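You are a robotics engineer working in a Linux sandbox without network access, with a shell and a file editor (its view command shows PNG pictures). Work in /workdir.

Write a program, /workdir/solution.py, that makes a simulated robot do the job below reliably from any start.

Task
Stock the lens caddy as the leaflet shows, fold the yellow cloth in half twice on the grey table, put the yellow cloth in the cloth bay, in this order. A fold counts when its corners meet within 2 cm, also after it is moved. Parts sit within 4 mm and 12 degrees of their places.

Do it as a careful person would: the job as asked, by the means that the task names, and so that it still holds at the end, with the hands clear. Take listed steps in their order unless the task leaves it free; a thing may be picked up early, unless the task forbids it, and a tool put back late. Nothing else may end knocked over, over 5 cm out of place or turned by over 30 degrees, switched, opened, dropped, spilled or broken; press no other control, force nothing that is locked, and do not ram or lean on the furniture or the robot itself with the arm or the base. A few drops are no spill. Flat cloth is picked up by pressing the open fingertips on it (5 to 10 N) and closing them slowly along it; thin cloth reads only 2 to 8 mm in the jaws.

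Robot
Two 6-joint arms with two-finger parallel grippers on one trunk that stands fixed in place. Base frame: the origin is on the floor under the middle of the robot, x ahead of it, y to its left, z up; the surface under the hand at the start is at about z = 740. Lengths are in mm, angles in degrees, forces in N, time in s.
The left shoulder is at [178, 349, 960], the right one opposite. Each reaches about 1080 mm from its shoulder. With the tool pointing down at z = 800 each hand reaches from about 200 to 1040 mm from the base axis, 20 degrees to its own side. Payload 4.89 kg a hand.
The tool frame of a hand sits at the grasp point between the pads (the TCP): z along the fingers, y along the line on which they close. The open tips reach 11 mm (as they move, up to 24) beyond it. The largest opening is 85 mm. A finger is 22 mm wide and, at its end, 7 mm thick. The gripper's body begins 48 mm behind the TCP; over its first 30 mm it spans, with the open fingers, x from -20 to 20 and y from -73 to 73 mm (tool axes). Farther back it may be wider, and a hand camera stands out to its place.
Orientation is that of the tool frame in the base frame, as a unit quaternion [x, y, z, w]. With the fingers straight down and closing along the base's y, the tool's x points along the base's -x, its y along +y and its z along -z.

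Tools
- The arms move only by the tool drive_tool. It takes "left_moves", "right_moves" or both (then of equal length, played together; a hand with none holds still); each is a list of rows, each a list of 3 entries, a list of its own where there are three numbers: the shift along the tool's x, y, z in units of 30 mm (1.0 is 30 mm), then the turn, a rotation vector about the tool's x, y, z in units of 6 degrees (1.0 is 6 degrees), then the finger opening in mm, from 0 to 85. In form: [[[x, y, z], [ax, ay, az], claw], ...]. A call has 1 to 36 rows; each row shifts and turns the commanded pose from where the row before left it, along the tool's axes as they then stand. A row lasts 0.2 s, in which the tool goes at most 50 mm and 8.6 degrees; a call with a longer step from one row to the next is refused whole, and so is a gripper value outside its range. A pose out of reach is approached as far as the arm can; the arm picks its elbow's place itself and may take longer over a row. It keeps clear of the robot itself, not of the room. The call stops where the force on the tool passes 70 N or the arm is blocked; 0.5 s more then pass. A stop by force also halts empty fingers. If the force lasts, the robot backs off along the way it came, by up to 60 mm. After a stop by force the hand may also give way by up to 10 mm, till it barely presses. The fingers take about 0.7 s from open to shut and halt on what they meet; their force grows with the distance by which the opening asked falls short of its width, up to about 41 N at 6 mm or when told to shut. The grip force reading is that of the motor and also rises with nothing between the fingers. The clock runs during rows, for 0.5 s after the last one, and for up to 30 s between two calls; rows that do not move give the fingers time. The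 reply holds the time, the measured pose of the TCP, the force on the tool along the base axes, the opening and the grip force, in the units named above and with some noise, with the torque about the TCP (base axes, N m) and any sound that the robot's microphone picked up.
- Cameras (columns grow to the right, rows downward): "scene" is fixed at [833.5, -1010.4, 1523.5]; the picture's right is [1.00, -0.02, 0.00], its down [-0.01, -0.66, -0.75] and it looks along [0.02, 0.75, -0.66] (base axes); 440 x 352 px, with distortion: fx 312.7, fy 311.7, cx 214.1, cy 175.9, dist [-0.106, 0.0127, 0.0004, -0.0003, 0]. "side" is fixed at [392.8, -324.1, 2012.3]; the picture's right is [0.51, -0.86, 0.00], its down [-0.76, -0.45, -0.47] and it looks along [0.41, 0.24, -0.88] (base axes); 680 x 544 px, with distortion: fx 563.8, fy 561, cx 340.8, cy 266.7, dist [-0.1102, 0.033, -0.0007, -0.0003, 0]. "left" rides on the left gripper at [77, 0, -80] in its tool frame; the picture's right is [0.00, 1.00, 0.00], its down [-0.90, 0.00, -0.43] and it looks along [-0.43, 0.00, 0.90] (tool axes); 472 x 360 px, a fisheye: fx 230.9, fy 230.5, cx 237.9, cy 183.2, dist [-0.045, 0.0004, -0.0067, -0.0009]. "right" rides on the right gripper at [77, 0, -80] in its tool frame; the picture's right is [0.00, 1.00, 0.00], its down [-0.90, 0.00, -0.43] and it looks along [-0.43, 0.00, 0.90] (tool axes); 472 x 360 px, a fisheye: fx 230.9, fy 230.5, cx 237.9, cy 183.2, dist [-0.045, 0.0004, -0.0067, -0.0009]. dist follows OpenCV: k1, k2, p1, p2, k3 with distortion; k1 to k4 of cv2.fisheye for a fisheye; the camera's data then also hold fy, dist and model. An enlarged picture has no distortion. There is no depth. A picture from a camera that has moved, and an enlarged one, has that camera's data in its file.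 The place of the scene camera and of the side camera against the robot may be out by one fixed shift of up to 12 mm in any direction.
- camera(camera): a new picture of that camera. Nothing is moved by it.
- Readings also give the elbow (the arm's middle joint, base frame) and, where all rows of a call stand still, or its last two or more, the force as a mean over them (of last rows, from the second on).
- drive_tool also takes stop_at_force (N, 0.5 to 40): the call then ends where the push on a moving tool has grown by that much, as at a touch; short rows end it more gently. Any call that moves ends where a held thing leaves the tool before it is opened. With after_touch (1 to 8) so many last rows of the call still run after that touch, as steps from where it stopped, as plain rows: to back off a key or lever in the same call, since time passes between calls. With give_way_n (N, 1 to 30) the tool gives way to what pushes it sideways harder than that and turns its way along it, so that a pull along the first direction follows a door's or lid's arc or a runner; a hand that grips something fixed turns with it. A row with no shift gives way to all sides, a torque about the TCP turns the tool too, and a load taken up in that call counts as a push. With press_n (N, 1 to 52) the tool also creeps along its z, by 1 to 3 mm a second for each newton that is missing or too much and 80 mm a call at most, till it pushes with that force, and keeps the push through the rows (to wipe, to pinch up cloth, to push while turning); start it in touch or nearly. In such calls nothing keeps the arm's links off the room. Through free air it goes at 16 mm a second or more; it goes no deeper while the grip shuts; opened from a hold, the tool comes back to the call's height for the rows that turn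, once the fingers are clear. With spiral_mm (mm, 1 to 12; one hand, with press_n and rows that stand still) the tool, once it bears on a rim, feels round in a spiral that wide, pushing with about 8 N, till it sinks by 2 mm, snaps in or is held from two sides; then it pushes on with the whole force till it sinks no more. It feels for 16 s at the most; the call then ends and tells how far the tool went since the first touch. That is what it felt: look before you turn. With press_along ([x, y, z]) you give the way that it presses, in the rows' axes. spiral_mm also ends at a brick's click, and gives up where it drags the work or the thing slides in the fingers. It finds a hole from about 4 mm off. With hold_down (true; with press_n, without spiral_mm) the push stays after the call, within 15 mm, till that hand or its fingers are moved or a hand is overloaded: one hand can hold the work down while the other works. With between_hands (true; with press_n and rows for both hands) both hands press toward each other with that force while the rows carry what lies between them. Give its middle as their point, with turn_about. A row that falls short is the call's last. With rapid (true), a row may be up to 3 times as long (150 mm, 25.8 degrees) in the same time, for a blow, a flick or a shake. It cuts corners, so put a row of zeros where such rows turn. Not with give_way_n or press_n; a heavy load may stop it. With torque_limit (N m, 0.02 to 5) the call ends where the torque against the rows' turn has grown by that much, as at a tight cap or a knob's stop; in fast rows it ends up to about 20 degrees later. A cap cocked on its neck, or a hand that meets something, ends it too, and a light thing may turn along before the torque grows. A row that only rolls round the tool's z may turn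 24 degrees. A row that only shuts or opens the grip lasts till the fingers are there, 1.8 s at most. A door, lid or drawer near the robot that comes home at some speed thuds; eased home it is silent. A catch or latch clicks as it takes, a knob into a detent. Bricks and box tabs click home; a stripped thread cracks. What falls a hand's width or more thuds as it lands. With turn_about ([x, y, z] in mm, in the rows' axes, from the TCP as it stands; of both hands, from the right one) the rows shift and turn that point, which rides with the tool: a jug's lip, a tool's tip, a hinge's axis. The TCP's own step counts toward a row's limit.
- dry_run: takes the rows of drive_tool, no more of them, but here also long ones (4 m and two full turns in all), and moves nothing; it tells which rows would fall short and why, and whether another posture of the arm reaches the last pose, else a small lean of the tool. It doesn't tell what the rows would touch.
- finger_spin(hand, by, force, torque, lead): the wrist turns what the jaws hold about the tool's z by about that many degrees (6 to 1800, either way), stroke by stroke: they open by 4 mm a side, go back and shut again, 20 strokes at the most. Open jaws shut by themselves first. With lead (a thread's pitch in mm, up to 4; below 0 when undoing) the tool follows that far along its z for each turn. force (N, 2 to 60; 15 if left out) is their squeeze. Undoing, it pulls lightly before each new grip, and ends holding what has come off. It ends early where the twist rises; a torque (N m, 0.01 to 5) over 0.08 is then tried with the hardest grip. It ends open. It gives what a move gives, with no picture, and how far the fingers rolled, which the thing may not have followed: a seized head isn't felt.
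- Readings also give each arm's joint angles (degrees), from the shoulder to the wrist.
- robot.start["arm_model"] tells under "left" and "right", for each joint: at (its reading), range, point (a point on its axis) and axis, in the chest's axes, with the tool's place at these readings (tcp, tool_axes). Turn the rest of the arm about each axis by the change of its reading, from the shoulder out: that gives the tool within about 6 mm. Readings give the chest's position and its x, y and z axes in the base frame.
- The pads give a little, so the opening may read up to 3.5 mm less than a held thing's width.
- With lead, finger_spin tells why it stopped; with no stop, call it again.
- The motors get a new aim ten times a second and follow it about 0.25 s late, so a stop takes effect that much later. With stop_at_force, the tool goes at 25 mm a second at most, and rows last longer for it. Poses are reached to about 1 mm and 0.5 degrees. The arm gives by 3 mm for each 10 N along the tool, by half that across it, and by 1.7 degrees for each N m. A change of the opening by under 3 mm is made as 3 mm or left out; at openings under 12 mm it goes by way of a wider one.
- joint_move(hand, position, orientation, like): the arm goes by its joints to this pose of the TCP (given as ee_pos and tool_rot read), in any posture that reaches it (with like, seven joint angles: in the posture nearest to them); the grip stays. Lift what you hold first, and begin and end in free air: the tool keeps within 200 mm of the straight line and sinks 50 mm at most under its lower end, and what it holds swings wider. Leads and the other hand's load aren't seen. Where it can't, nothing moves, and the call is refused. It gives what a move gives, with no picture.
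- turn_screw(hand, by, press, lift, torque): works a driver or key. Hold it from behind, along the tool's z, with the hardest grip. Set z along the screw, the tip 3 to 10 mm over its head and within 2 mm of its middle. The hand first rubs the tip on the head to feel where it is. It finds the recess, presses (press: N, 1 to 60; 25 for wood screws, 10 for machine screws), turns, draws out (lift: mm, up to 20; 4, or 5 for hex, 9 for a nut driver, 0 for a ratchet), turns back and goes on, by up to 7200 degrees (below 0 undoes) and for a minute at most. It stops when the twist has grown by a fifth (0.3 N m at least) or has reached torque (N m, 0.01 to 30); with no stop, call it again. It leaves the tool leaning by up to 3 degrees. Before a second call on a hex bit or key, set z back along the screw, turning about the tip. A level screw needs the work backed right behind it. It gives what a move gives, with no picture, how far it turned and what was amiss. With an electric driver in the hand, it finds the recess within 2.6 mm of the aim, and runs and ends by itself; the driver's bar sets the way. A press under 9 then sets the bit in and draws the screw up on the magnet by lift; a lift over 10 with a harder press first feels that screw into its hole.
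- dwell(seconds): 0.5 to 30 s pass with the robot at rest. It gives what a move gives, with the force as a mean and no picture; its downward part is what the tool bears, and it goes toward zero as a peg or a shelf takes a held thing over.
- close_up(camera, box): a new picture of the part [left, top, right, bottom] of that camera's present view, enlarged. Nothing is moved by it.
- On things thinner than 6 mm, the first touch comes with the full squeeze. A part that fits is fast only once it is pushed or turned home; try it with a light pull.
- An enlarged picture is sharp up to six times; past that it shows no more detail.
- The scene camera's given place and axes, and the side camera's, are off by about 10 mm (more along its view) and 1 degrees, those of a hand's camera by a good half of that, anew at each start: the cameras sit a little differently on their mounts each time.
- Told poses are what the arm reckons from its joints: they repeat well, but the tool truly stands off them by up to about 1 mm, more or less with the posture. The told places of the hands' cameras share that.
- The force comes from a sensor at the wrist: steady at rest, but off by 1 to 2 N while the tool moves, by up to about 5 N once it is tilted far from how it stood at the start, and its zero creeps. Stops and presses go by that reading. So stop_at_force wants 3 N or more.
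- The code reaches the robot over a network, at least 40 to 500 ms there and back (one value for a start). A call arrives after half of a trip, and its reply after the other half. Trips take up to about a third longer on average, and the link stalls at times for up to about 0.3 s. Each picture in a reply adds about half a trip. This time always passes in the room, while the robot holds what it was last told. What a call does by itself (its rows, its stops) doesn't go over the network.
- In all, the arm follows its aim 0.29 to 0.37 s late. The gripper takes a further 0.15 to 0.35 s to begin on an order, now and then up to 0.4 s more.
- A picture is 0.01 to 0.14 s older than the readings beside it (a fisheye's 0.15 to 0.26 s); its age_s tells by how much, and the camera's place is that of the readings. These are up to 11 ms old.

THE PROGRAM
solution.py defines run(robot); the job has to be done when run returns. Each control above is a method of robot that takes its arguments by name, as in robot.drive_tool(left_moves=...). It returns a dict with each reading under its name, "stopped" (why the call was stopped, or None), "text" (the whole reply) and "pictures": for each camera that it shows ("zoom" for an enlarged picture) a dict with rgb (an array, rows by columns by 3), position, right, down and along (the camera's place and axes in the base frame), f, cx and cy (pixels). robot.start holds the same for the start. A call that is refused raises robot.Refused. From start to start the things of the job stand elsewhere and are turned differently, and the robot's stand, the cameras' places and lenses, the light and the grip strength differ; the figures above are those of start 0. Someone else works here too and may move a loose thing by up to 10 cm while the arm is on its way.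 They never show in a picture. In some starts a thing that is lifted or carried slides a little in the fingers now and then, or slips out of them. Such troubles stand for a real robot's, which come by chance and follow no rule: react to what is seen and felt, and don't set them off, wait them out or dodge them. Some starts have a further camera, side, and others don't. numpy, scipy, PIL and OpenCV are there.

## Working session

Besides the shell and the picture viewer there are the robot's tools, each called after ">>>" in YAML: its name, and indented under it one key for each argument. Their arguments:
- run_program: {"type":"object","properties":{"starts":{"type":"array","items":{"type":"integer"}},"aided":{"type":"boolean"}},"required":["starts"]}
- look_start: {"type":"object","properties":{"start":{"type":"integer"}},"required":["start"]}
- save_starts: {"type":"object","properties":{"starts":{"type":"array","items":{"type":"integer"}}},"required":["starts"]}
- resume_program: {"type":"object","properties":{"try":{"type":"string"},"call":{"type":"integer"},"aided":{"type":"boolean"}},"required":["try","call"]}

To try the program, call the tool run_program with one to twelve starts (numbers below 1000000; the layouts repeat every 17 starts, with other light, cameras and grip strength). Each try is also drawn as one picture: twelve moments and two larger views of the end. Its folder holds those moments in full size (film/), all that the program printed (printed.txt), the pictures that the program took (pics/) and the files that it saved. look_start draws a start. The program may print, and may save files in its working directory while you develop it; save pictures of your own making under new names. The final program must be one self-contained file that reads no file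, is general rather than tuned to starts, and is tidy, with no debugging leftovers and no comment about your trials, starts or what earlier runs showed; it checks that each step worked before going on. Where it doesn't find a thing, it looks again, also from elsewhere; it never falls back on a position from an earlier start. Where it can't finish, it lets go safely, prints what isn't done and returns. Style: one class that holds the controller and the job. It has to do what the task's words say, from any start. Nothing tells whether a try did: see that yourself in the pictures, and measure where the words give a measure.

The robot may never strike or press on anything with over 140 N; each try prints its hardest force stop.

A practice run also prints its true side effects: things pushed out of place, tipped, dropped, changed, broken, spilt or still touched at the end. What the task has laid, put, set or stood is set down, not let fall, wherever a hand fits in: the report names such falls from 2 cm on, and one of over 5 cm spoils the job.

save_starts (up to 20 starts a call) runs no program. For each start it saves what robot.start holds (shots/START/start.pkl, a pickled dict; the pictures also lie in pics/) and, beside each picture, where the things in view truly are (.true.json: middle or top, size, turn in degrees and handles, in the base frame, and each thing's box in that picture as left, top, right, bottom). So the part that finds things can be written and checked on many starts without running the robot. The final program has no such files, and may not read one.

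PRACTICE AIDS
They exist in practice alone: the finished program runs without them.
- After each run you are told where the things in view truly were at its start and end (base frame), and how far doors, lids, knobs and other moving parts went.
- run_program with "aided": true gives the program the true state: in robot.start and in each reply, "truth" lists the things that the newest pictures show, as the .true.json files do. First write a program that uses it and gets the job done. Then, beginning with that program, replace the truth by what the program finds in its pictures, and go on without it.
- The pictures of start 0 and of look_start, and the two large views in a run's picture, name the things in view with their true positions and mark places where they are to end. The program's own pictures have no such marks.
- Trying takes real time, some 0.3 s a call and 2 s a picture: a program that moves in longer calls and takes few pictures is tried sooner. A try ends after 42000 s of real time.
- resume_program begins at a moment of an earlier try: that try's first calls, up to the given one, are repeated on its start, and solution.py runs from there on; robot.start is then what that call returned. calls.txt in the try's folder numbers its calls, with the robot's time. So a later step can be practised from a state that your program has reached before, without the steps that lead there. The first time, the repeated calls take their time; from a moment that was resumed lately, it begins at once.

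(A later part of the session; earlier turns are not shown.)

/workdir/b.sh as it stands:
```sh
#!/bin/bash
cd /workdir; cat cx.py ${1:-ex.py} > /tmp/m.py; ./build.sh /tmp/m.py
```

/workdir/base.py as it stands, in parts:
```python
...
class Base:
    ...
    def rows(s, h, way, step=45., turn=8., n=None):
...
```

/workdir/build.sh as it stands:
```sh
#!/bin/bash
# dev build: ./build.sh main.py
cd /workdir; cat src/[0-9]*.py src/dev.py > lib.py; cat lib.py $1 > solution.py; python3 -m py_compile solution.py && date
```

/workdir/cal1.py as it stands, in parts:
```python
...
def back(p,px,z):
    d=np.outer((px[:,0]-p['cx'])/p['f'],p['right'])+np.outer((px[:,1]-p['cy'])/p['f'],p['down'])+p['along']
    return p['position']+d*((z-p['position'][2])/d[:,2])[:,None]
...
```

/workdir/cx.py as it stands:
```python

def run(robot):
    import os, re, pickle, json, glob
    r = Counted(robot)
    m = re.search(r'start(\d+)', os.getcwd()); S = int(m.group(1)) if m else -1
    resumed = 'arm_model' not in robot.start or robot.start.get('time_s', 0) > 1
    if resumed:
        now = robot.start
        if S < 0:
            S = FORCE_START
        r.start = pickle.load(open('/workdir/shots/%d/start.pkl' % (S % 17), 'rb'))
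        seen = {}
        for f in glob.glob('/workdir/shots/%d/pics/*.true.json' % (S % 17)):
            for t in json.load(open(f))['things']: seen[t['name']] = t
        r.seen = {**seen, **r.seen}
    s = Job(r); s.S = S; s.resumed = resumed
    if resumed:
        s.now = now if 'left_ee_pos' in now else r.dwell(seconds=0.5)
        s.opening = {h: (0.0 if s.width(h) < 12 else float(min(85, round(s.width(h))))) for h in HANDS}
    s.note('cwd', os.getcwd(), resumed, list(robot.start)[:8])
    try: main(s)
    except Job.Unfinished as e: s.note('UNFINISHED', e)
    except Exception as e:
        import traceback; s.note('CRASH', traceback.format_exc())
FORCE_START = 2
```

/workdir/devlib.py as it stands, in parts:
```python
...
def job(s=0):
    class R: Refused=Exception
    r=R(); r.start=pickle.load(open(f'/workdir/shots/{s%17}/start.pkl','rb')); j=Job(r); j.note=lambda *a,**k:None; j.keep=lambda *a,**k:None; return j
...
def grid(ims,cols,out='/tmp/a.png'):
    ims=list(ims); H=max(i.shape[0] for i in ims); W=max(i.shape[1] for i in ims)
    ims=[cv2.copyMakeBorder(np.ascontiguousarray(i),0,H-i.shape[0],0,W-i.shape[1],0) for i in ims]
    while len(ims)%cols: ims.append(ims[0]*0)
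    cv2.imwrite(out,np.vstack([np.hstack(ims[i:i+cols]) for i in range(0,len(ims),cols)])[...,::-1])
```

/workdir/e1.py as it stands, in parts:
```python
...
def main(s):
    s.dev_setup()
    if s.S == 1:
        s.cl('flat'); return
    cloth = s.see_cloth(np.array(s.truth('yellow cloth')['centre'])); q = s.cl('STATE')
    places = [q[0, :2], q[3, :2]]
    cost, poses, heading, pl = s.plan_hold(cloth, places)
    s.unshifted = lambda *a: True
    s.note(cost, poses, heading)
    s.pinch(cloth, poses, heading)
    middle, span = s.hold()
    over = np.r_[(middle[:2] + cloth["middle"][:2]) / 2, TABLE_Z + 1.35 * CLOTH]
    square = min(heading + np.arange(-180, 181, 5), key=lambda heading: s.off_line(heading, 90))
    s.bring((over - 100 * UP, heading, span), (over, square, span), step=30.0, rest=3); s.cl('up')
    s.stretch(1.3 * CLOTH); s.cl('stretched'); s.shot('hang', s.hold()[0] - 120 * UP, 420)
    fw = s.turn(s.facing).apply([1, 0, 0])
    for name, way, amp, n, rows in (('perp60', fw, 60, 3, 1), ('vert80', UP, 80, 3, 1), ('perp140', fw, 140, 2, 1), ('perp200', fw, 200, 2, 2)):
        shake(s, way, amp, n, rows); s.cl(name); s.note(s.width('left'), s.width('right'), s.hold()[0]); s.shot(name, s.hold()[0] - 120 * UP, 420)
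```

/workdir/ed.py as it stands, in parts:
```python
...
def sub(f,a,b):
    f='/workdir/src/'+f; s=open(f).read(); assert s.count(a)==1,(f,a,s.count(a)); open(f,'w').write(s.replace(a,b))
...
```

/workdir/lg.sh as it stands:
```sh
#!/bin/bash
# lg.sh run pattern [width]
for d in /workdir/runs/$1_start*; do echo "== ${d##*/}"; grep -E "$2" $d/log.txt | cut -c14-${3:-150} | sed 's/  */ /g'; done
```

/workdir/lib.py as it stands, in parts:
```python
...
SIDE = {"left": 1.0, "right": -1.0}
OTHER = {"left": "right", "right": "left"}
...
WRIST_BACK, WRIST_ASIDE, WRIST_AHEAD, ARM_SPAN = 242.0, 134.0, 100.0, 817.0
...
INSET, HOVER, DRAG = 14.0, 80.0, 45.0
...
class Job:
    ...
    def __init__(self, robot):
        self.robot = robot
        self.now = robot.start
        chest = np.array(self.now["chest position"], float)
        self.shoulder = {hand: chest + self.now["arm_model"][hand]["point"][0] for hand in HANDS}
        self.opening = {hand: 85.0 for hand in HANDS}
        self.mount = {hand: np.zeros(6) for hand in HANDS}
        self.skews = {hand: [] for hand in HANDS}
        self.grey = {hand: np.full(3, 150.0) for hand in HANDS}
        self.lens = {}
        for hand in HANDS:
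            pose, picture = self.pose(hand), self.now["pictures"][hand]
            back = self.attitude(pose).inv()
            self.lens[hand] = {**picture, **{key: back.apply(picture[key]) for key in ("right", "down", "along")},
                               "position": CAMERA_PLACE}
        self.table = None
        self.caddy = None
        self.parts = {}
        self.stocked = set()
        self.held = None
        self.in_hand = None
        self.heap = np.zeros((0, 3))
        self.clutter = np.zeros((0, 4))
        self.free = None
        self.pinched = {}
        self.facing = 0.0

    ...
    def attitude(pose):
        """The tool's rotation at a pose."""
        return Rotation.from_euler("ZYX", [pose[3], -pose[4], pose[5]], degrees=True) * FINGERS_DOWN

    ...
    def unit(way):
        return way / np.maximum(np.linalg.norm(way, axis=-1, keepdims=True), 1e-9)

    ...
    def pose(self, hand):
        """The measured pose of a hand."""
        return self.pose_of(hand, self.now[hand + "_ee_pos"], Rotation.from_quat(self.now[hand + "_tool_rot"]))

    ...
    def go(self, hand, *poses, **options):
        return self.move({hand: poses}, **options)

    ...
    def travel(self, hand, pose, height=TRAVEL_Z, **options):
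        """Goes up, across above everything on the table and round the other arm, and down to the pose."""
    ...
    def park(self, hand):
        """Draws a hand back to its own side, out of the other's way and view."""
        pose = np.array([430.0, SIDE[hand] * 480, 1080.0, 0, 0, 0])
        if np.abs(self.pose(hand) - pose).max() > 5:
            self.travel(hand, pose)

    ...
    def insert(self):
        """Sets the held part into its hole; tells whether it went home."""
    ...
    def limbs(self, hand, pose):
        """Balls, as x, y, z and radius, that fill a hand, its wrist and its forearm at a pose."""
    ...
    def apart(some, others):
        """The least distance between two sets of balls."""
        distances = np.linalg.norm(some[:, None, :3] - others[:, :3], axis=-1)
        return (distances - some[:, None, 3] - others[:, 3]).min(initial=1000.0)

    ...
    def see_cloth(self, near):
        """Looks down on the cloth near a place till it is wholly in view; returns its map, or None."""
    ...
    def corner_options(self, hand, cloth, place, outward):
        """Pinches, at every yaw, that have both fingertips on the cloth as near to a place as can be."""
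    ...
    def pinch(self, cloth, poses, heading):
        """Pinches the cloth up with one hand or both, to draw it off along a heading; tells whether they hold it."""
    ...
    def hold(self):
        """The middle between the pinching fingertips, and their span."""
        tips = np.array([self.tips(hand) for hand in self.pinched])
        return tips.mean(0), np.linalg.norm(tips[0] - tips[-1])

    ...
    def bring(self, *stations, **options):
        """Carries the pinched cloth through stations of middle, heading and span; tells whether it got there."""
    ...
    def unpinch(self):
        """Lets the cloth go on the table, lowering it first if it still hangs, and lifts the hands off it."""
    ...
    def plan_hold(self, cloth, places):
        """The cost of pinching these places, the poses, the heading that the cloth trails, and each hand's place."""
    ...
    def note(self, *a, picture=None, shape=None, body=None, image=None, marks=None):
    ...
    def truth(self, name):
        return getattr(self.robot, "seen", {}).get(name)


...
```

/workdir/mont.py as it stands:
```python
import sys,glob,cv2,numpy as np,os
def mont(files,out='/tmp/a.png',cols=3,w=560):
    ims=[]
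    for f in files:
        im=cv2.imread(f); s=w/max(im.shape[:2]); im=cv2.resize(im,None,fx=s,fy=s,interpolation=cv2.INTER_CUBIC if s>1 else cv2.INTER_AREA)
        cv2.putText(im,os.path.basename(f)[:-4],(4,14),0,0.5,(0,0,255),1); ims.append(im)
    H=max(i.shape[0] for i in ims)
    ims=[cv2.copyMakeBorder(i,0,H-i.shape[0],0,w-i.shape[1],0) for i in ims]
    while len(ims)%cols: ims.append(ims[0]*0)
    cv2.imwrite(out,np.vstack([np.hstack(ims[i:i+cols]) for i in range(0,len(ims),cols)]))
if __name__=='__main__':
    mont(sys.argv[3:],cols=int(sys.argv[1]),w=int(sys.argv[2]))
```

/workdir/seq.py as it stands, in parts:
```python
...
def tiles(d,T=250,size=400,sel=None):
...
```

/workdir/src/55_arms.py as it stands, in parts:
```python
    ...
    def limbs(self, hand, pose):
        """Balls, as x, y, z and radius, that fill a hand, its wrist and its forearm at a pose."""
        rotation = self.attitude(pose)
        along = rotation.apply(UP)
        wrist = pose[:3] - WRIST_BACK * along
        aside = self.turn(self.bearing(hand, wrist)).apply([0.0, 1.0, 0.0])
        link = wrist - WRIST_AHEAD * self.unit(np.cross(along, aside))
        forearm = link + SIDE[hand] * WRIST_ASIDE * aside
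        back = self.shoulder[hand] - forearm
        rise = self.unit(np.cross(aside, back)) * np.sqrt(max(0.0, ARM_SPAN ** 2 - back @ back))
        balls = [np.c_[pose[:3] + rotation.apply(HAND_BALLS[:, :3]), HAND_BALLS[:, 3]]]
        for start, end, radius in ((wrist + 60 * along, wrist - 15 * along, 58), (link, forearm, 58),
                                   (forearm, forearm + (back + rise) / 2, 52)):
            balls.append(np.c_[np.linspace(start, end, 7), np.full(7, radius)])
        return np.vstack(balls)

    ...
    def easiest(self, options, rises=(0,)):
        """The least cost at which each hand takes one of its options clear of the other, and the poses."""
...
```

```bash
cd /workdir && cat > t20.py <<'EOF'
from devlib import *
j=job(2)
L=np.array([440.8,-149.9,951.7,10.8,6.6,0.1]);R=np.array([799.0,-259.7,839.9,-119.4,-0.2,-0.1])
def rep(L,R):
    a,b=j.limbs('left',L),j.limbs('right',R)
    d=np.linalg.norm(a[:,None,:3]-b[:,:3],axis=-1)-a[:,None,3]-b[:,3]
    i,k=np.unravel_index(d.argmin(),d.shape); print(d.min(),i,k,a[i],b[k])
rep(L,R); rep(np.array([549.6,-268.9,809.5,13.2,8.0,0.0]),np.array([763.0,-262.0,809.2,-119.4,0.0,0.0]))
rep(np.array([549.6,-268.9,764.5,13.2,8.0,0.0]),np.array([763.0,-262.0,764.2,-119.4,0.0,0.0]))
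print(j.limbs('right',R)[10:]); print(j.limbs('left',L)[10:])
print(j.now['arm_model'])
EOF
python3 t20.py; python3 - <<'EOF'
import sys; sys.argv=['']; 
import os; os.chdir('/workdir'); sys.path.insert(0,'.')
from seq import *
grid(tiles('runs/015_start2',500),1)
EOF
cat runs/015_start2/calls.txt | tail -8
```

```text
144.14013262309714 16 29 [ 411.87 -155.88 1207.     58.  ] [ 397.64 -408.51 1230.72   52.  ]
29.62906428689365 13 17 [ 519.86 -275.88 1026.86   58.  ] [ 663.06 -265.42 1051.2    58.  ]
29.62906428689365 13 17 [ 519.86 -275.88  981.86   58.  ] [ 663.06 -265.42 1006.2    58.  ]
[[ 798.96 -260.41 1021.9    58.  ]
 [ 798.96 -260.46 1034.4    58.  ]
 [ 798.96 -260.51 1046.9    58.  ]
 [ 798.96 -260.56 1059.4    58.  ]
 [ 798.96 -260.6  1071.9    58.  ]
 [ 798.95 -260.65 1084.4    58.  ]
 [ 798.95 -260.7  1096.9    58.  ]
 [ 699.01 -264.08 1081.87   58.  ]
 [ 699.78 -286.4  1081.87   58.  ]
 [ 700.55 -308.72 1081.87   58.  ]
 [ 701.31 -331.04 1081.87   58.  ]
 [ 702.08 -353.36 1081.87   58.  ]
 [ 702.85 -375.68 1081.87   58.  ]
 [ 703.61 -398.   1081.87   58.  ]
 [ 703.61 -398.   1081.87   52.  ]
 [ 642.42 -400.1  1111.64   52.  ]
 [ 581.22 -402.2  1141.41   52.  ]
 [ 520.03 -404.3  1171.18   52.  ]
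 [ 458.84 -406.4  1200.95   52.  ]
 [ 397.64 -408.51 1230.72   52.  ]
 [ 336.45 -410.61 1260.49   52.  ]]
[[ 420.31 -154.13 1132.49   58.  ]
 [ 418.9  -154.42 1144.91   58.  ]
 [ 417.5  -154.71 1157.33   58.  ]
 [ 416.09 -155.   1169.74   58.  ]
 [ 414.68 -155.29 1182.16   58.  ]
 [ 413.28 -155.58 1194.58   58.  ]
 [ 411.87 -155.88 1207.     58.  ]
 [ 345.47  -82.53 1186.09   58.  ]
 [ 361.81  -67.3  1186.09   58.  ]
 [ 378.14  -52.06 1186.09   58.  ]
 [ 394.47  -36.83 1186.09   58.  ]
 [ 410.8   -21.6  1186.09   58.  ]
 [ 427.13   -6.37 1186.09   58.  ]
 [ 443.47    8.87 1186.09   58.  ]
 [ 443.47    8.87 1186.09   52.  ]
 [ 399.89   55.59 1209.6    52.  ]
 [ 356.3   102.32 1233.11   52.  ]
 [ 312.72  149.05 1256.62   52.  ]
 [ 269.14  195.77 1280.13   52.  ]
 [ 225.56  242.5  1303.63   52.  ]
 [ 181.98  289.22 1327.14   52.  ]]
{'left': {'at': [6.67, -2.56, 0.0, 100.93, 98.37, 89.99, 6.66], 'range': [[-170.0, 170.0], [-95.0, 112.0], [0.0, 0.0], [2.0, 164.0], [-66.0, 273.0], [-170.0, 170.0], [-175.0, 175.0]], 'point': [[60.0, 420.0, 0.0], [44.0, 282.9, 0.0], [44.0, 282.9, 0.0], [40.3, 415.3, 424.6], [425.5, 370.2, 367.5], [410.8, 244.1, 367.5], [510.1, 232.4, 267.5]], 'axis': [[0.0, 0.0, -1.0], [0.1162, 0.9932, 0.0], [0.0, 0.0, 0.0], [0.1162, 0.9932, 0.0], [-0.1162, -0.9932, 0.0], [0.9932, -0.1162, -0.0001], [0.0001, 0.0001, 1.0]], 'slides': [False, False, False, False, False, False, False], 'tcp': [510.1, 232.4, 125.4], 'tool_axes': [[-1.0, 0.0001, 0.0001], [0.0001, 1.0, -0.0001], [-0.0001, -0.0001, -1.0]]}, 'right': {'at': [1.75, 20.06, 0.0, 83.12, 103.16, 90.01, 1.75], 'range': [[-170.0, 170.0], [-95.0, 112.0], [0.0, 0.0], [2.0, 164.0], [-66.0, 273.0], [-170.0, 170.0], [-175.0, 175.0]], 'point': [[60.0, -420.0, 0.0], [55.8, -282.1, 0.0], [55.8, -282.1, 0.0], [205.5,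 -408.5, 399.2], [587.0, -396.9, 309.8], [583.1, -269.9, 309.8], [683.0, -266.9, 209.8]], 'axis': [[0.0, 0.0, 1.0], [-0.0306, 0.9995, 0.0], [0.0, 0.0, 0.0], [-0.0306, 0.9995, 0.0], [0.0306, -0.9995, 0.0], [-0.9995, -0.0306, 0.0004], [-0.0004, -0.0001, -1.0]], 'slides': [False, False, False, False, False, False, False], 'tcp': [683.0, -266.9, 67.7], 'tool_axes': [[-1.0, 0.0, 0.0004], [0.0, 1.0, -0.0001], [-0.0004, -0.0001, -1.0]]}}
153 361.7 s camera
154 361.9 s close_up
155 363.7 s drive_tool
156 363.7 s camera
157 363.9 s close_up
158 369.2 s drive_tool
159 374.1 s drive_tool
160 375.1 s drive_tool
```

View /workdir/runs/015_start2/film.png

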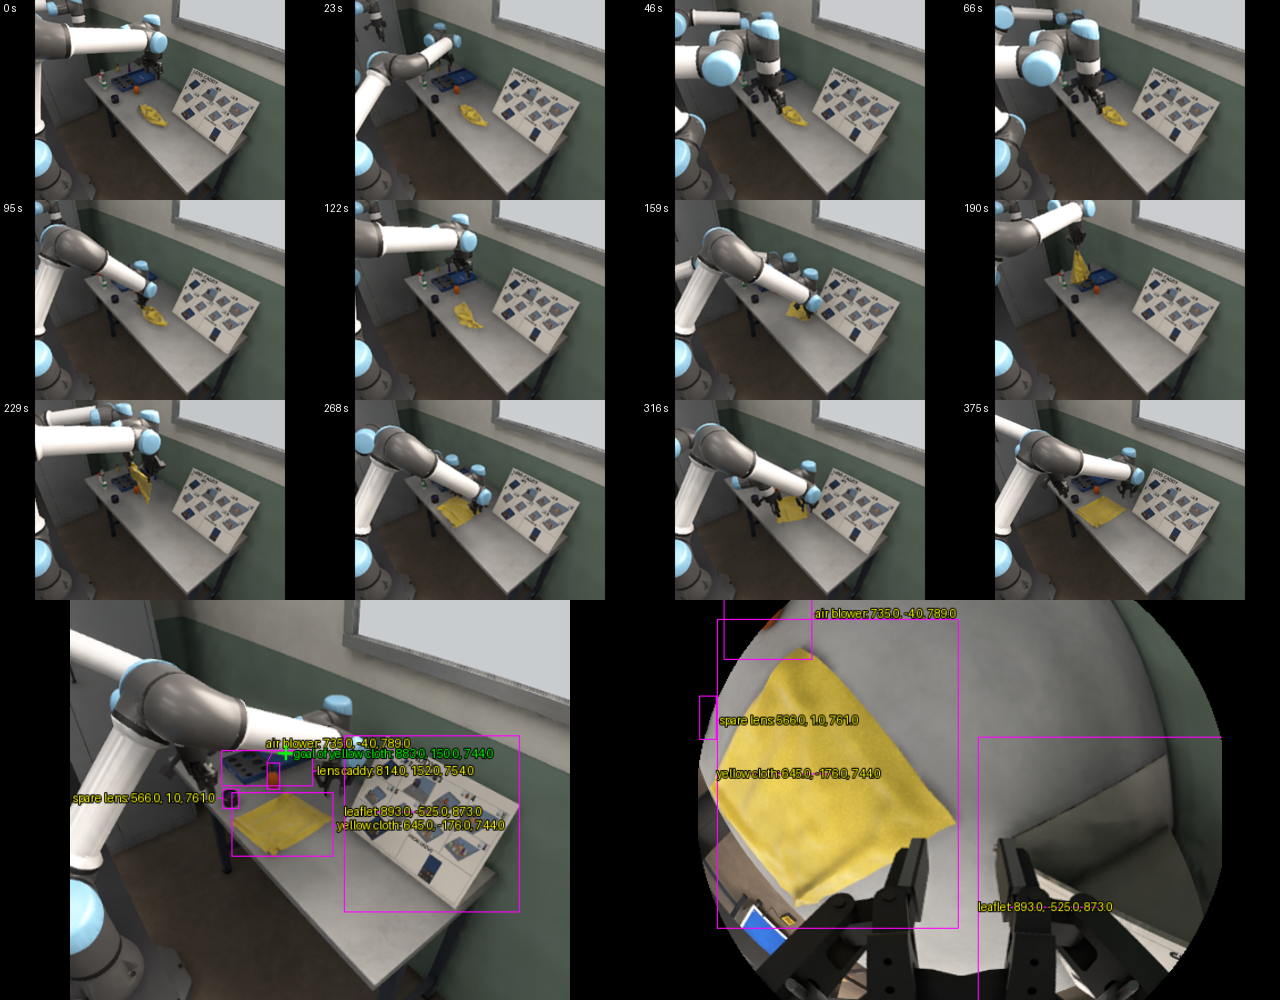

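```bash
cd /workdir && ./lg.sh 014 'SHORT|NO STANCE' 200; cat > e0.py <<'EOF'
def main(s):
    s.dev_setup()
    s.opening['left'] = 35
    def dry(hand, goal, via=()):
        at = s.pose(hand); rows = []
        for g in (*via, goal):
            g = np.array(g, float); back = s.attitude(at).inv()
            rows.append([(back.apply(g[:3] - at[:3]) / 30).tolist(), ((back * s.attitude(g)).as_rotvec(degrees=True) / 6).tolist(), 35.]); at = g
        try: t = s.robot.dry_run(**{hand + '_moves': rows})['text']
        except s.robot.Refused as e: t = str(e)
        s.note(hand, goal, t[:500].replace('\n', ' | '))
    s.note(s.pose('left'), s.pose('right'))
    s.go('right', [600, -600, 1080, 0, 0, 0])
    s.park('left')
    for x in (380, 450, 520, 600, 700):
        for y in (-150, -300):
            for z in (780, 950, 1080):
                dry('left', [x, y, z, 0, 0, 0], [[x, 200, z, 0, 0, 0]])
    s.go('left', [440, -120, 950, 10, 0, 0]); s.note(s.now['text'][:900])
    s.go('left', [450, -275, 930, 10, 0, 0]); s.note(s.now['text'])
EOF
./b.sh e0.py
```

```text
== 014_start0
== 014_start1
== 014_start10
== 014_start13
== 014_start14
== 014_start16
c174 SHORT 239.15 [600.4,-75.4,945.2,-79.2,0.2,-0.0] [796.8,-63.8,809.2,-87.6,0.0,0.0] time_s: 491.6
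== 014_start2
== 014_start4
== 014_start7
== 014_start8
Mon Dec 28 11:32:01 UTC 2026
```

>>> resume_program:
  try: "014_start2"
  call: 154
  aided: true

```text
start 2: the program ran to its end; ended at 372 s after 33 calls; force stops 0; side effects: none; picture: runs/016_start2/film.png
truly, at the start (base frame, mm): lens caddy middle [814.0, 152.0, 754.0], turned -91.0 degrees; spare lens middle [566.0, 1.0, 761.0], turned -147.0 degrees; air blower middle [735.0, -4.0, 789.0], turned 119.0 degrees; wipes tin middle [647.0, 381.0, 768.0], turned -11.0 degrees; lens fluid bottle middle [581.0, 194.0, 780.0], turned -120.0 degrees; swab tube middle [595.0, 300.0, 778.0], turned -64.0 degrees; lens brush middle [785.0, 368.0, 778.0], turned -169.0 degrees; inspection torch middle [861.0, 303.0, 777.0], turned -105.0 degrees; yellow cloth middle [665.0, -258.0, 756.0], its own corners [[654.0, -147.0, 743.0], [656.0, -233.0, 741.0], [717.0, -368.0, 743.0], [676.0, -225.0, 764.0]], 25% lying open; grey table top [749.0, -155.0, 740.0], turned -90.0 degrees; cloth bay top [883.0, 150.0, 744.0], turned -91.0 degrees; leaflet middle [893.0, -525.0, 873.0], turned -90.0 degrees
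truly, at the end (base frame, mm): lens caddy middle [814.0, 152.0, 754.0], turned -91.0 degrees; spare lens middle [566.0, 1.0, 761.0], turned -147.0 degrees; air blower middle [735.0, -4.0, 789.0], turned 119.0 degrees; wipes tin middle [647.0, 381.0, 768.0], turned -11.0 degrees; lens fluid bottle middle [581.0, 194.0, 780.0], turned -120.0 degrees; swab tube middle [595.0, 300.0, 778.0], turned -64.0 degrees; lens brush middle [785.0, 368.0, 778.0], turned -169.0 degrees; inspection torch middle [861.0, 303.0, 777.0], turned -105.0 degrees; yellow cloth middle [645.0, -176.0, 744.0], its own corners [[549.0, -297.0, 741.0], [518.0, -116.0, 741.0], [710.0, -104.0, 741.0], [783.0, -278.0, 745.0]], 78% lying open; grey table top [749.0, -155.0, 740.0], turned -90.0 degrees; cloth bay top [883.0, 150.0, 744.0], turned -91.0 degrees; leaflet middle [893.0, -525.0, 873.0], turned -90.0 degrees
```

```bash
cd /workdir; cat runs/016_start2/log.txt | cut -c1-420
```

```text
    0  361.9 c0  cwd /workdir/runs/016_start2 True ['stopped', 'text', 'time_s', 'left_ee_pos', 'left_tool_rot', 'left_force', 'left_moment', 'left_gripper_width']
    0  361.9 c0  [433.2,481.6,1080.0,-0.2,-0.2,-0.0] [687.7,-189.0,1025.8,-0.0,-0.1,-0.1]
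    4  364.7 c2  left [380, -150, 780, 0, 0, 0] every row is in reach
    4  364.7 c3  left [380, -150, 950, 0, 0, 0] every row is in reach
    4  364.7 c4  left [380, -150, 1080, 0, 0, 0] every row is in reach
    5  364.7 c5  left [380, -300, 780, 0, 0, 0] every row is in reach
    5  364.7 c6  left [380, -300, 950, 0, 0, 0] every row is in reach
    5  364.7 c7  left [380, -300, 1080, 0, 0, 0] every row is in reach
    5  364.7 c8  left [450, -150, 780, 0, 0, 0] every row is in reach
    6  364.7 c9  left [450, -150, 950, 0, 0, 0] every row is in reach
    6  364.7 c10  left [450, -150, 1080, 0, 0, 0] every row is in reach
    6  364.7 c11  left [450, -300, 780, 0, 0, 0] every row is in reach
    6  364.7 c12  left [450, -300, 950, 0, 0, 0] every row is in reach
    6  364.7 c13  left [450, -300, 1080, 0, 0, 0] every row is in reach
    7  364.7 c14  left [520, -150, 780, 0, 0, 0] every row is in reach
    7  364.7 c15  left [520, -150, 950, 0, 0, 0] every row is in reach
    7  364.7 c16  left [520, -150, 1080, 0, 0, 0] every row is in reach
    8  364.7 c17  left [520, -300, 780, 0, 0, 0] every row is in reach
    8  364.7 c18  left [520, -300, 950, 0, 0, 0] every row is in reach
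    8  364.7 c19  left [520, -300, 1080, 0, 0, 0] left hand would fall short: row 2 (row 2: joint 3 at its end (1 is at the shoulder); short by 11.0 mm and 0.0 degrees; no clear posture reaches the last pose from here; it does with the tool turned by [-30.0, 0.0, 0.0] degrees about the base axes)
    8  364.7 c20  left [600, -150, 780, 0, 0, 0] every row is in reach
    8  364.7 c21  left [600, -150, 950, 0, 0, 0] every row is in reach
    9  364.7 c22  left [600, -150, 1080, 0, 0, 0] every row is in reach
    9  364.7 c23  left [600, -300, 780, 0, 0, 0] every row is in reach
    9  364.7 c24  left [600, -300, 950, 0, 0, 0] left hand would fall short: row 2 (row 2: joint 3 at its end (1 is at the shoulder); short by 7.0 mm and 0.0 degrees; no clear posture reaches the last pose from here; it does with the tool turned by [-11.0, -11.0, 0.0] degrees about the base axes)
   10  364.7 c25  left [600, -300, 1080, 0, 0, 0] left hand would fall short: row 2 (row 2: joint 3 at its end (1 is at the shoulder); short by 71.0 mm and 0.0 degrees; no clear posture reaches the last pose from here; it does with the tool turned by [-21.0, -21.0, 0.0] degrees about the base axes)
   10  364.7 c26  left [700, -150, 780, 0, 0, 0] every row is in reach
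   10  364.7 c27  left [700, -150, 950, 0, 0, 0] every row is in reach
   10  364.7 c28  left [700, -150, 1080, 0, 0, 0] left hand would fall short: row 2 (row 2: joint 3 at its end (1 is at the shoulder); short by 18.0 mm and 0.0 degrees; no clear posture reaches the last pose from here; it does with the tool turned by [-30.0, 0.0, 0.0] degrees about the base axes)
   11  364.7 c29  left [700, -300, 780, 0, 0, 0] left hand would fall short: row 2 (row 2: joint 3 at its end (1 is at the shoulder); short by 51.0 mm and 0.0 degrees; no clear posture reaches the last pose from here; it does with the tool turned by [-21.0, -21.0, 0.0] degrees about the base axes)
   11  364.7 c30  left [700, -300, 950, 0, 0, 0] left hand would fall short: row 2 (row 2: joint 3 at its end (1 is at the shoulder); short by 95.0 mm and 0.0 degrees; no clear posture reaches the last pose from here)
   11  364.7 c31  left [700, -300, 1080, 0, 0, 0] left hand would fall short: row 2 (row 2: joint 3 at its end (1 is at the shoulder); short by 168.0 mm and 0.0 degrees; no clear posture reaches the last pose from here)
   17  369.9 c32  time_s: 369.9
left_ee_pos: [440.6, -120.9, 950.6]
left_tool_rot: [-0.086, 0.996, 0.0, 0.002]
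left_force: [-1.1, 0.7, -0.2]
left_moment: [-0.12, -0.16, 0.02]
left_gripper_width: 34.7
left_grip_force: 0.1
left_joint angles: [43.2, 25.8, 0.0, 86.7, 112.6, 90.2, 53.1]
left_elbow: [189.9, 288.1, 1343.0]
right_ee_pos: [600.0, -600.3, 1078.6]
right_tool_rot: [-0.001, 1.0, 0.003, 0.0]
right_force: [-0.4, 0.1, -0.5]
right_moment: [0.03, -0.05, -0.01]
right_gripper_width: 85.2
right_grip_force: 0.0
right_joint angles: [-32.2, 8.9, 0.0, 89.7, 98.6, 89.8, -32.3]
right_elbow: [119.9, -449.0, 1380.1]
left joints allow a turn about the tool's z of: [220.0, -120.0]
chest position: [0.1, -0.1, 959.8]
chest axes: [[1.0, -0.0001, 0.0], [0.0001, 1.0, -0.0001], [0.0, 0.0001, 1.0]]
   19  371.6 c33  time_s: 371.6
left_ee_pos: [451.0, -274.1, 929.8]
left_tool_rot: [-0.09, 0.996, 0.001, -0.002]
left_force: [-0.4, 0.9, 0.0]
left_moment: [-0.13, -0.06, 0.02]
left_gripper_width: 34.7
left_grip_force: 0.0
left_joint angles: [50.9, 45.5, 0.0, 57.1, 102.5, 89.8, 61.2]
left_elbow: [245.9, 180.0, 1257.9]
right_ee_pos: [600.0, -600.3, 1078.6]
right_tool_rot: [-0.001, 1.0, 0.003, 0.0]
right_force: [0.1, 0.2, -0.2]
right_moment: [0.0, 0.01, 0.0]
right_gripper_width: 85.2
right_grip_force: 0.0
right_joint angles: [-32.2, 8.9, 0.0, 89.7, 98.6, 89.8, -32.3]
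right_elbow: [119.9, -449.0, 1380.1]
left joints allow a turn about the tool's z of: [230.0, -110.0]
chest position: [0.1, -0.1, 959.8]
chest axes: [[1.0, -0.0001, 0.0], [0.0001, 1.0, -0.0001], [0.0, 0.0001, 1.0]]
```

```bash
cd /workdir && cat > e0.py <<'EOF'
def main(s):
    s.dev_setup()
    s.opening['left'] = 35; s.opening['right'] = 35
    def dry(hand, goal, via=()):
        at = s.pose(hand); rows = []
        for g in (*via, goal):
            g = np.array(g, float); back = s.attitude(at).inv()
            rows.append([(back.apply(g[:3] - at[:3]) / 30).tolist(), ((back * s.attitude(g)).as_rotvec(degrees=True) / 6).tolist(), 35.]); at = g
        try: t = s.robot.dry_run(**{hand + '_moves': rows})['text']
        except s.robot.Refused as e: t = str(e)
        s.note(hand, goal, 'gap', s.apart(s.limbs(hand, np.array(goal, float)), s.limbs(OTHER[hand], s.pose(OTHER[hand]))), t[:400].replace('\n', ' | '))
    s.travel('right', np.array([799.0,-259.7,839.9,-119.4,-0.2,-0.1]))
    for x in (380, 450, 520):
        for y in (-150, -200, -280):
            for z in (800, 950):
                dry('left', [x, y, z, 10, 6, 0], [[x, 200, z, 0, 0, 0]])
    s.go('left', [440, -120, 950, 10, 6, 0]); s.note(s.pose('left'))
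    s.go('left', [450, -275, 930, 10, 6, 0]); s.note(s.pose('left'), s.now['text'][-500:])
EOF
./b.sh e0.py; grep -B6 SHORT runs/014_start16/log.txt | cut -c1-300 | tail -8
```

```text
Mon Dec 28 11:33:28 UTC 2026
 2853  480.7 c168  stop stopped in row 12 (left hand): the arm was blocked (arm near the other arm); the commanded pose is now the mea
 2862  482.1 c171  CL STATE 7 [[791, -54, 741], [767, -131, 747], [705, -350, 745], [682, -200, 743]] 761.00 0.59 sides [182.0,81.0,228.0,152.0] diag [308.0,110.0]
 2862  482.1 c171  RECT [178.0,305.5] 0.72 0.62
 2862  482.1 c171  corners ([648.0, -235.0], 131, 0.0, 0.0) ([720.0, -357.0], 44, 0.0, 0.8) ([858.0, -179.0], 147, 0.0, 0.0) ([801.0, -48.0], 98, 0.5, 0.8) ([659.0, -159.0], 141, 0.0, 0.0)
 2862  482.1 c171  hold 0.72 43.96 [720.0,-357.0] 0.80 [858.0,-179.0] 0.00
 2862  482.1 c171  hold 0.65 9.04 [801.0,-48.0] 0.80
 2881  491.6 c174  SHORT 239.15 [600.4,-75.4,945.2,-79.2,0.2,-0.0] [796.8,-63.8,809.2,-87.6,0.0,0.0] time_s: 491.6
```

>>> resume_program:
  try: "014_start2"
  call: 154
  aided: true

```text
start 2: the program ran to its end; ended at 373 s after 21 calls; force stops 0; side effects: none; picture: runs/017_start2/film.png
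truly, at the start (base frame, mm): lens caddy middle [814.0, 152.0, 754.0], turned -91.0 degrees; spare lens middle [566.0, 1.0, 761.0], turned -147.0 degrees; air blower middle [735.0, -4.0, 789.0], turned 119.0 degrees; wipes tin middle [647.0, 381.0, 768.0], turned -11.0 degrees; lens fluid bottle middle [581.0, 194.0, 780.0], turned -120.0 degrees; swab tube middle [595.0, 300.0, 778.0], turned -64.0 degrees; lens brush middle [785.0, 368.0, 778.0], turned -169.0 degrees; inspection torch middle [861.0, 303.0, 777.0], turned -105.0 degrees; yellow cloth middle [665.0, -258.0, 756.0], its own corners [[654.0, -147.0, 743.0], [656.0, -233.0, 741.0], [717.0, -368.0, 743.0], [676.0, -225.0, 764.0]], 25% lying open; grey table top [749.0, -155.0, 740.0], turned -90.0 degrees; cloth bay top [883.0, 150.0, 744.0], turned -91.0 degrees; leaflet middle [893.0, -525.0, 873.0], turned -90.0 degrees
truly, at the end (base frame, mm): lens caddy middle [814.0, 152.0, 754.0], turned -91.0 degrees; spare lens middle [566.0, 1.0, 761.0], turned -147.0 degrees; air blower middle [735.0, -4.0, 789.0], turned 119.0 degrees; wipes tin middle [647.0, 381.0, 768.0], turned -11.0 degrees; lens fluid bottle middle [581.0, 194.0, 780.0], turned -120.0 degrees; swab tube middle [595.0, 300.0, 778.0], turned -64.0 degrees; lens brush middle [785.0, 368.0, 778.0], turned -169.0 degrees; inspection torch middle [861.0, 303.0, 777.0], turned -105.0 degrees; yellow cloth middle [645.0, -176.0, 744.0], its own corners [[549.0, -297.0, 741.0], [518.0, -116.0, 741.0], [710.0, -104.0, 741.0], [783.0, -278.0, 745.0]], 78% lying open; grey table top [749.0, -155.0, 740.0], turned -90.0 degrees; cloth bay top [883.0, 150.0, 744.0], turned -91.0 degrees; leaflet middle [893.0, -525.0, 873.0], turned -90.0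 degrees
```

```bash
cd /workdir; cat runs/017_start2/log.txt | cut -c1-420
```

```text
    0  361.9 c0  cwd /workdir/runs/017_start2 True ['stopped', 'text', 'time_s', 'left_ee_pos', 'left_tool_rot', 'left_force', 'left_moment', 'left_gripper_width']
    8  367.3 c2  left [380, -150, 800, 10, 6, 0] gap 199.47 every row is in reach
    8  367.3 c3  left [380, -150, 950, 10, 6, 0] gap 149.24 left hand would fall short: row 2 (row 2: the arm would meet the other arm; short by 26.0 mm and 1.0 degrees; no clear posture reaches the last pose from here; it does with the tool turned by [-15.0, -3.0, -2.0] degrees about the base axes)
    8  367.3 c4  left [380, -200, 800, 10, 6, 0] gap 160.30 every row is in reach
    9  367.3 c5  left [380, -200, 950, 10, 6, 0] gap 100.46 left hand would fall short: row 2 (row 2: the arm would meet the other arm; short by 75.0 mm and 2.0 degrees; no clear posture reaches the last pose from here; it does with the tool turned by [-29.0, -5.0, -3.0] degrees about the base axes)
    9  367.3 c6  left [380, -280, 800, 10, 6, 0] gap 107.10 every row is in reach
    9  367.3 c7  left [380, -280, 950, 10, 6, 0] gap 24.29 left hand would fall short: row 2 (row 2: the arm would meet the other arm; short by 155.0 mm and 3.0 degrees; no clear posture reaches the last pose from here; it does with the tool turned by [-24.0, 17.0, -2.0] degrees about the base axes)
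    9  367.3 c8  left [450, -150, 800, 10, 6, 0] gap 181.98 every row is in reach
   10  367.3 c9  left [450, -150, 950, 10, 6, 0] gap 144.74 every row is in reach
   10  367.3 c10  left [450, -200, 800, 10, 6, 0] gap 140.49 every row is in reach
   10  367.3 c11  left [450, -200, 950, 10, 6, 0] gap 95.39 left hand would fall short: row 2 (row 2: the arm would meet the other arm; short by 34.0 mm and 1.0 degrees; no clear posture reaches the last pose from here; it does with the tool turned by [-15.0, -3.0, -2.0] degrees about the base axes)
   10  367.3 c12  left [450, -280, 800, 10, 6, 0] gap 82.71 every row is in reach
   11  367.3 c13  left [450, -280, 950, 10, 6, 0] gap 17.43 left hand would fall short: row 2 (row 2: the arm would meet the other arm; short by 108.0 mm and 2.0 degrees; no clear posture reaches the last pose from here; it does with the tool turned by [-12.0, 9.0, -1.0] degrees about the base axes)
   11  367.3 c14  left [520, -150, 800, 10, 6, 0] gap 119.68 every row is in reach
   11  367.3 c15  left [520, -150, 950, 10, 6, 0] gap 117.44 every row is in reach
   11  367.3 c16  left [520, -200, 800, 10, 6, 0] gap 100.90 every row is in reach
   12  367.3 c17  left [520, -200, 950, 10, 6, 0] gap 92.12 every row is in reach
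   12  367.3 c18  left [520, -280, 800, 10, 6, 0] gap 58.46 every row is in reach
   12  367.3 c19  left [520, -280, 950, 10, 6, 0] gap 13.04 left hand would fall short: row 2 (row 2: the arm would meet the other arm; short by 17.0 mm and 0.0 degrees; no clear posture reaches the last pose from here; it does with the tool turned by [-15.0, -3.0, -2.0] degrees about the base axes)
   18  371.8 c20  [441.0,-120.8,950.0,10.2,5.9,0.1]
   20  372.9 c21  [443.0,-156.7,945.6,10.2,5.9,-0.1]  other arm; short by 39.0 mm and 0.0 degrees)
right_ee_pos: [799.1, -258.8, 839.3]
right_tool_rot: [0.862, 0.507, 0.0, -0.004]
right_force: [-0.1, 0.1, -0.8]
right_moment: [0.03, 0.0, 0.01]
right_gripper_width: 35.3
right_grip_force: 0.1
right_joint angles: [1.9, 44.5, 0.0, 73.2, 117.4, 89.5, 121.1]
right_elbow: [357.0, -403.1, 1263.0]
left joints allow a turn about the tool's z of: [230.0, -110.0]
chest position: [0.1, -0.1, 959.8]
chest axes: [[1.0, 0.0, 0.0], [0.0, 1.0, 0.0], [0.0, 0.0, 1.0]]
```

```bash
cd /workdir && cat ed.py && python3 - <<'EOF'
from ed import *
sub('55_arms.py','''        rise = self.unit(np.cross(aside, back)) * np.sqrt(max(0.0, ARM_SPAN ** 2 - back @ back))
''','''        rise = self.unit(np.cross(aside, back)) * np.sqrt(max(0.0, ARM_SPAN ** 2 - back @ back))
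        elbow, inboard = forearm + 0.47 * back + 0.5 * rise, -SIDE[hand] * WRIST_ASIDE * aside
''')
sub('55_arms.py','''                                   (forearm, forearm + (back + rise) / 2, 52)):''','''                                   (forearm, elbow, 52), (elbow, elbow + inboard, 66),
                                   (elbow + inboard, self.shoulder[hand] + inboard, 60)):''')
sub('55_arms.py','that fill a hand, its wrist and its forearm at a pose','that fill a hand and its arm at a pose')
EOF
./b.sh e1.py; cat >> t20.py <<'EOF'
for p in ([380,-124,950],[380,-125,950],[450,-166,950],[450,-172,950],[520,-263,950],[443,-156.7,945.6],[380,-280,800],[450,-280,800],[520,-280,800]): rep(np.r_[p,10,6,0.],R)
EOF
python3 t20.py | tail -9
python3 - <<'EOF'
import re
s=open('/workdir/e1.py').read()
s=s.replace("""    s.unshifted = lambda *a: True
""","""    s.unshifted = lambda *a: True
    if poses is None or cost > 70:
        o = s.corner_options('right', cloth, q[3, :2], q[3, :2] - cloth['middle'][:2]); _, p = s.easiest({'right': o}, (0, HOVER))
        s.pinch(cloth, p, -90); m, _ = s.hold()
        s.bring((np.array([700, -420, 752.]), -110, 0), (np.array([600, -470, 752.]), -120, 0), step=25.); s.unpinch()
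        cloth = s.see_cloth(np.array(s.truth('yellow cloth')['centre'])); q = s.cl('STATE')
        cost, poses, heading, pl = s.plan_hold(cloth, [q[0, :2], q[3, :2]])
""")
open('/workdir/e1.py','w').write(s)
EOF
./b.sh e1.py
```

```text
import re
def sub(f,a,b):
    f='/workdir/src/'+f; s=open(f).read(); assert s.count(a)==1,(f,a,s.count(a)); open(f,'w').write(s.replace(a,b))
def cut(name):
    """remove a method from whichever file has it; returns (file, position)"""
    import glob
    for f in glob.glob('/workdir/src/[0-9]*.py'):
        s=open(f).read(); m=re.search(r'(    @staticmethod\n)?    def '+name+r'\(.*?\n\n(?=    (def |@|# -)|\Z)',s,re.S)
        if m: open(f,'w').write(s[:m.start()]+s[m.end():]); return f,m.start()
    raise KeyError(name)
def put(name,text):
    f,i=cut(name); s=open(f).read(); open(f,'w').write(s[:i]+text.strip('\n')+'\n\n'+s[i:])
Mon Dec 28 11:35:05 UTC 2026
34.585287538093695 16 37 [ 353.54 -128.66 1205.59   58.  ] [ 351.16 -276.02 1264.15   66.  ]
33.65651018456927 16 37 [ 353.54 -129.66 1205.59   58.  ] [ 351.16 -276.02 1264.15   66.  ]
16.604019452775503 16 37 [ 423.54 -170.66 1205.59   58.  ] [ 351.16 -276.02 1264.15   66.  ]
12.166005179341767 16 37 [ 423.54 -176.66 1205.59   58.  ] [ 351.16 -276.02 1264.15   66.  ]
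14.292569872428203 17 37 [ 428.52 -192.97 1185.14   58.  ] [ 351.16 -276.02 1264.15   66.  ]
22.239126462958552 16 37 [ 416.54 -161.36 1201.19   58.  ] [ 351.16 -276.02 1264.15   66.  ]
29.27009584281336 16 40 [ 353.54 -284.66 1055.59   58.  ] [ 252.6  -279.41 1162.7    60.  ]
67.05486587216322 17 40 [ 364.81 -204.75 1035.89   58.  ] [ 252.6  -279.41 1162.7    60.  ]
61.24928581405837 16 27 [ 493.54 -284.66 1055.59   58.  ] [ 529.68 -403.97 1173.01   52.  ]
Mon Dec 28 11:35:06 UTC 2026
```

>>> resume_program:
  try: "014_start2"
  call: 154
  aided: true

```text
start 2: the program ran to its end; ended at 408 s after 27 calls; force stops 0; side effects: care cloth is still touched; picture: runs/018_start2/film.png
truly, at the start (base frame, mm): lens caddy middle [814.0, 152.0, 754.0], turned -91.0 degrees; spare lens middle [566.0, 1.0, 761.0], turned -147.0 degrees; air blower middle [735.0, -4.0, 789.0], turned 119.0 degrees; wipes tin middle [647.0, 381.0, 768.0], turned -11.0 degrees; lens fluid bottle middle [581.0, 194.0, 780.0], turned -120.0 degrees; swab tube middle [595.0, 300.0, 778.0], turned -64.0 degrees; lens brush middle [785.0, 368.0, 778.0], turned -169.0 degrees; inspection torch middle [861.0, 303.0, 777.0], turned -105.0 degrees; yellow cloth middle [665.0, -258.0, 756.0], its own corners [[654.0, -147.0, 743.0], [656.0, -233.0, 741.0], [717.0, -368.0, 743.0], [676.0, -225.0, 764.0]], 25% lying open; grey table top [749.0, -155.0, 740.0], turned -90.0 degrees; cloth bay top [883.0, 150.0, 744.0], turned -91.0 degrees; leaflet middle [893.0, -525.0, 873.0], turned -90.0 degrees
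truly, at the end (base frame, mm): lens caddy middle [814.0, 152.0, 754.0], turned -91.0 degrees; spare lens middle [566.0, 1.0, 761.0], turned -147.0 degrees; air blower middle [735.0, -4.0, 789.0], turned 119.0 degrees; wipes tin middle [647.0, 381.0, 768.0], turned -11.0 degrees; lens fluid bottle middle [581.0, 194.0, 780.0], turned -120.0 degrees; swab tube middle [595.0, 300.0, 778.0], turned -64.0 degrees; lens brush middle [785.0, 368.0, 778.0], turned -169.0 degrees; inspection torch middle [861.0, 303.0, 777.0], turned -105.0 degrees; yellow cloth middle [764.0, -219.0, 988.0], its own corners [[683.0, -125.0, 1077.0], [688.0, -117.0, 888.0], [832.0, -304.0, 863.0], [817.0, -321.0, 1066.0]], 17% lying open; grey table top [749.0, -155.0, 740.0], turned -90.0 degrees; cloth bay top [883.0, 150.0, 744.0], turned -91.0 degrees; leaflet middle [893.0, -525.0, 873.0], turned -90.0 degrees
```

```bash
cd /workdir; cat runs/018_start2/log.txt | cut -c1-220; ls runs/018_start2
```

```text
    0  361.9 c0  cwd /workdir/runs/018_start2 True ['stopped', 'text', 'time_s', 'left_ee_pos', 'left_tool_rot', 'left_force', 'left_moment', 'left_gripper_width']
    5  363.7 c3  CL STATE [[549, -297, 741], [518, -116, 741], [710, -104, 741], [783, -278, 745]] 763.00 0.78 sides [235.0,184.0,192.0,189.0] diag [251.0,311.0]
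    5  363.7 c3  53.21 {'left': array([ 549.57746999, -268.86481077,  764.52117967,   13.17600314,
          8.        ,    0.        ]), 'right': array([ 763.        , -262.        ,  764.2       , -119.35870036,
          0.        ,    0.        ])} -85.36
   56  384.1 c9  pinched left [551.0,-269.0,766.1,13.1,8.2,0.1] [1.4,-0.1,1.6] 2.50 right [762.8,-262.1,764.9,-119.5,-0.2,-0.0] [-0.2,-0.1,0.7] 1.90
   89  390.9 c11  CL up [[640, -114, 1078], [624, -107, 892], [689, -332, 876], [653, -333, 1069]] 1091.00 0.17 sides [220.0,187.0,235.0,196.0] diag [301.0,289.0]
   94  392.0 c12  stop stopped in row 3 (left hand): the force on the tool changed by as much as was asked; the commanded pose now li
   94  392.0 c12  stretched 201.90 [-1.0, -5.6, 0.2] [0.4, 6.1, -1.1] 2.50 1.90
  100  393.5 c13  CL stretched [[642, -116, 1076], [620, -110, 893], [696, -332, 877], [653, -330, 1070]] 1091.00 0.17 sides [214.0,184.0,235.0,198.0] diag [299.0,284.0]
  101  393.5 c14 n002 hang_scene
  102  393.5 c15 n003 hang_side
  122  398.0 c16  CL perp60 [[641, -116, 1075], [625, -109, 890], [703, -328, 877], [653, -330, 1069]] 1091.00 0.16 sides [214.0,186.0,233.0,198.0] diag [297.0,286.0]
  122  398.0 c16  2.50 1.90 [653.0,-224.9,1077.5]
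  123  398.0 c17 n004 perp60_scene
  124  398.0 c18 n005 perp60_side
  147  403.0 c19  CL vert80 [[642, -116, 1076], [633, -107, 889], [708, -327, 877], [653, -330, 1069]] 1091.00 0.17 sides [214.0,187.0,233.0,200.0] diag [297.0,287.0]
  147  403.0 c19  2.50 1.90 [652.7,-225.0,1077.6]
  148  403.0 c20 n006 vert80_scene
  149  403.0 c21 n007 vert80_side
  158  405.0 c22  CL perp140 [[676, -116, 1076], [643, -133, 895], [773, -319, 875], [723, -330, 1069]] 1091.00 0.18 sides [219.0,185.0,228.0,201.0] diag [302.0,275.0]
  158  405.0 c22  2.50 1.90 [705.3,-225.0,1077.1]
  160  405.0 c23 n008 perp140_scene
  161  405.0 c24 n009 perp140_side
  172  407.5 c25  CL perp200 [[683, -124, 1078], [682, -119, 888], [869, -264, 871], [817, -320, 1067]] 1091.00 0.24 sides [238.0,190.0,237.0,210.0] diag [312.0,301.0]
  172  407.5 c25  2.50 2.80 [756.3,-223.3,1077.6]
  173  407.5 c26 n010 perp200_scene
  174  407.5 c27 n011 perp200_side
calls.txt
film
film.png
k001_cloth.pkl
log.txt
n002_hang_scene.jpg
n003_hang_side.jpg
n004_perp60_scene.jpg
n005_perp60_side.jpg
n006_vert80_scene.jpg
n007_vert80_side.jpg
n008_perp140_scene.jpg
n009_perp140_side.jpg
n010_perp200_scene.jpg
n011_perp200_side.jpg
pics
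printed.txt
solution.py
```

```bash
cd /workdir && python3 mont.py 3 520 runs/018_start2/n002* runs/018_start2/n003* runs/018_start2/n006* runs/018_start2/n007* runs/018_start2/n010* runs/018_start2/n011*
```

```text
(no output)
```

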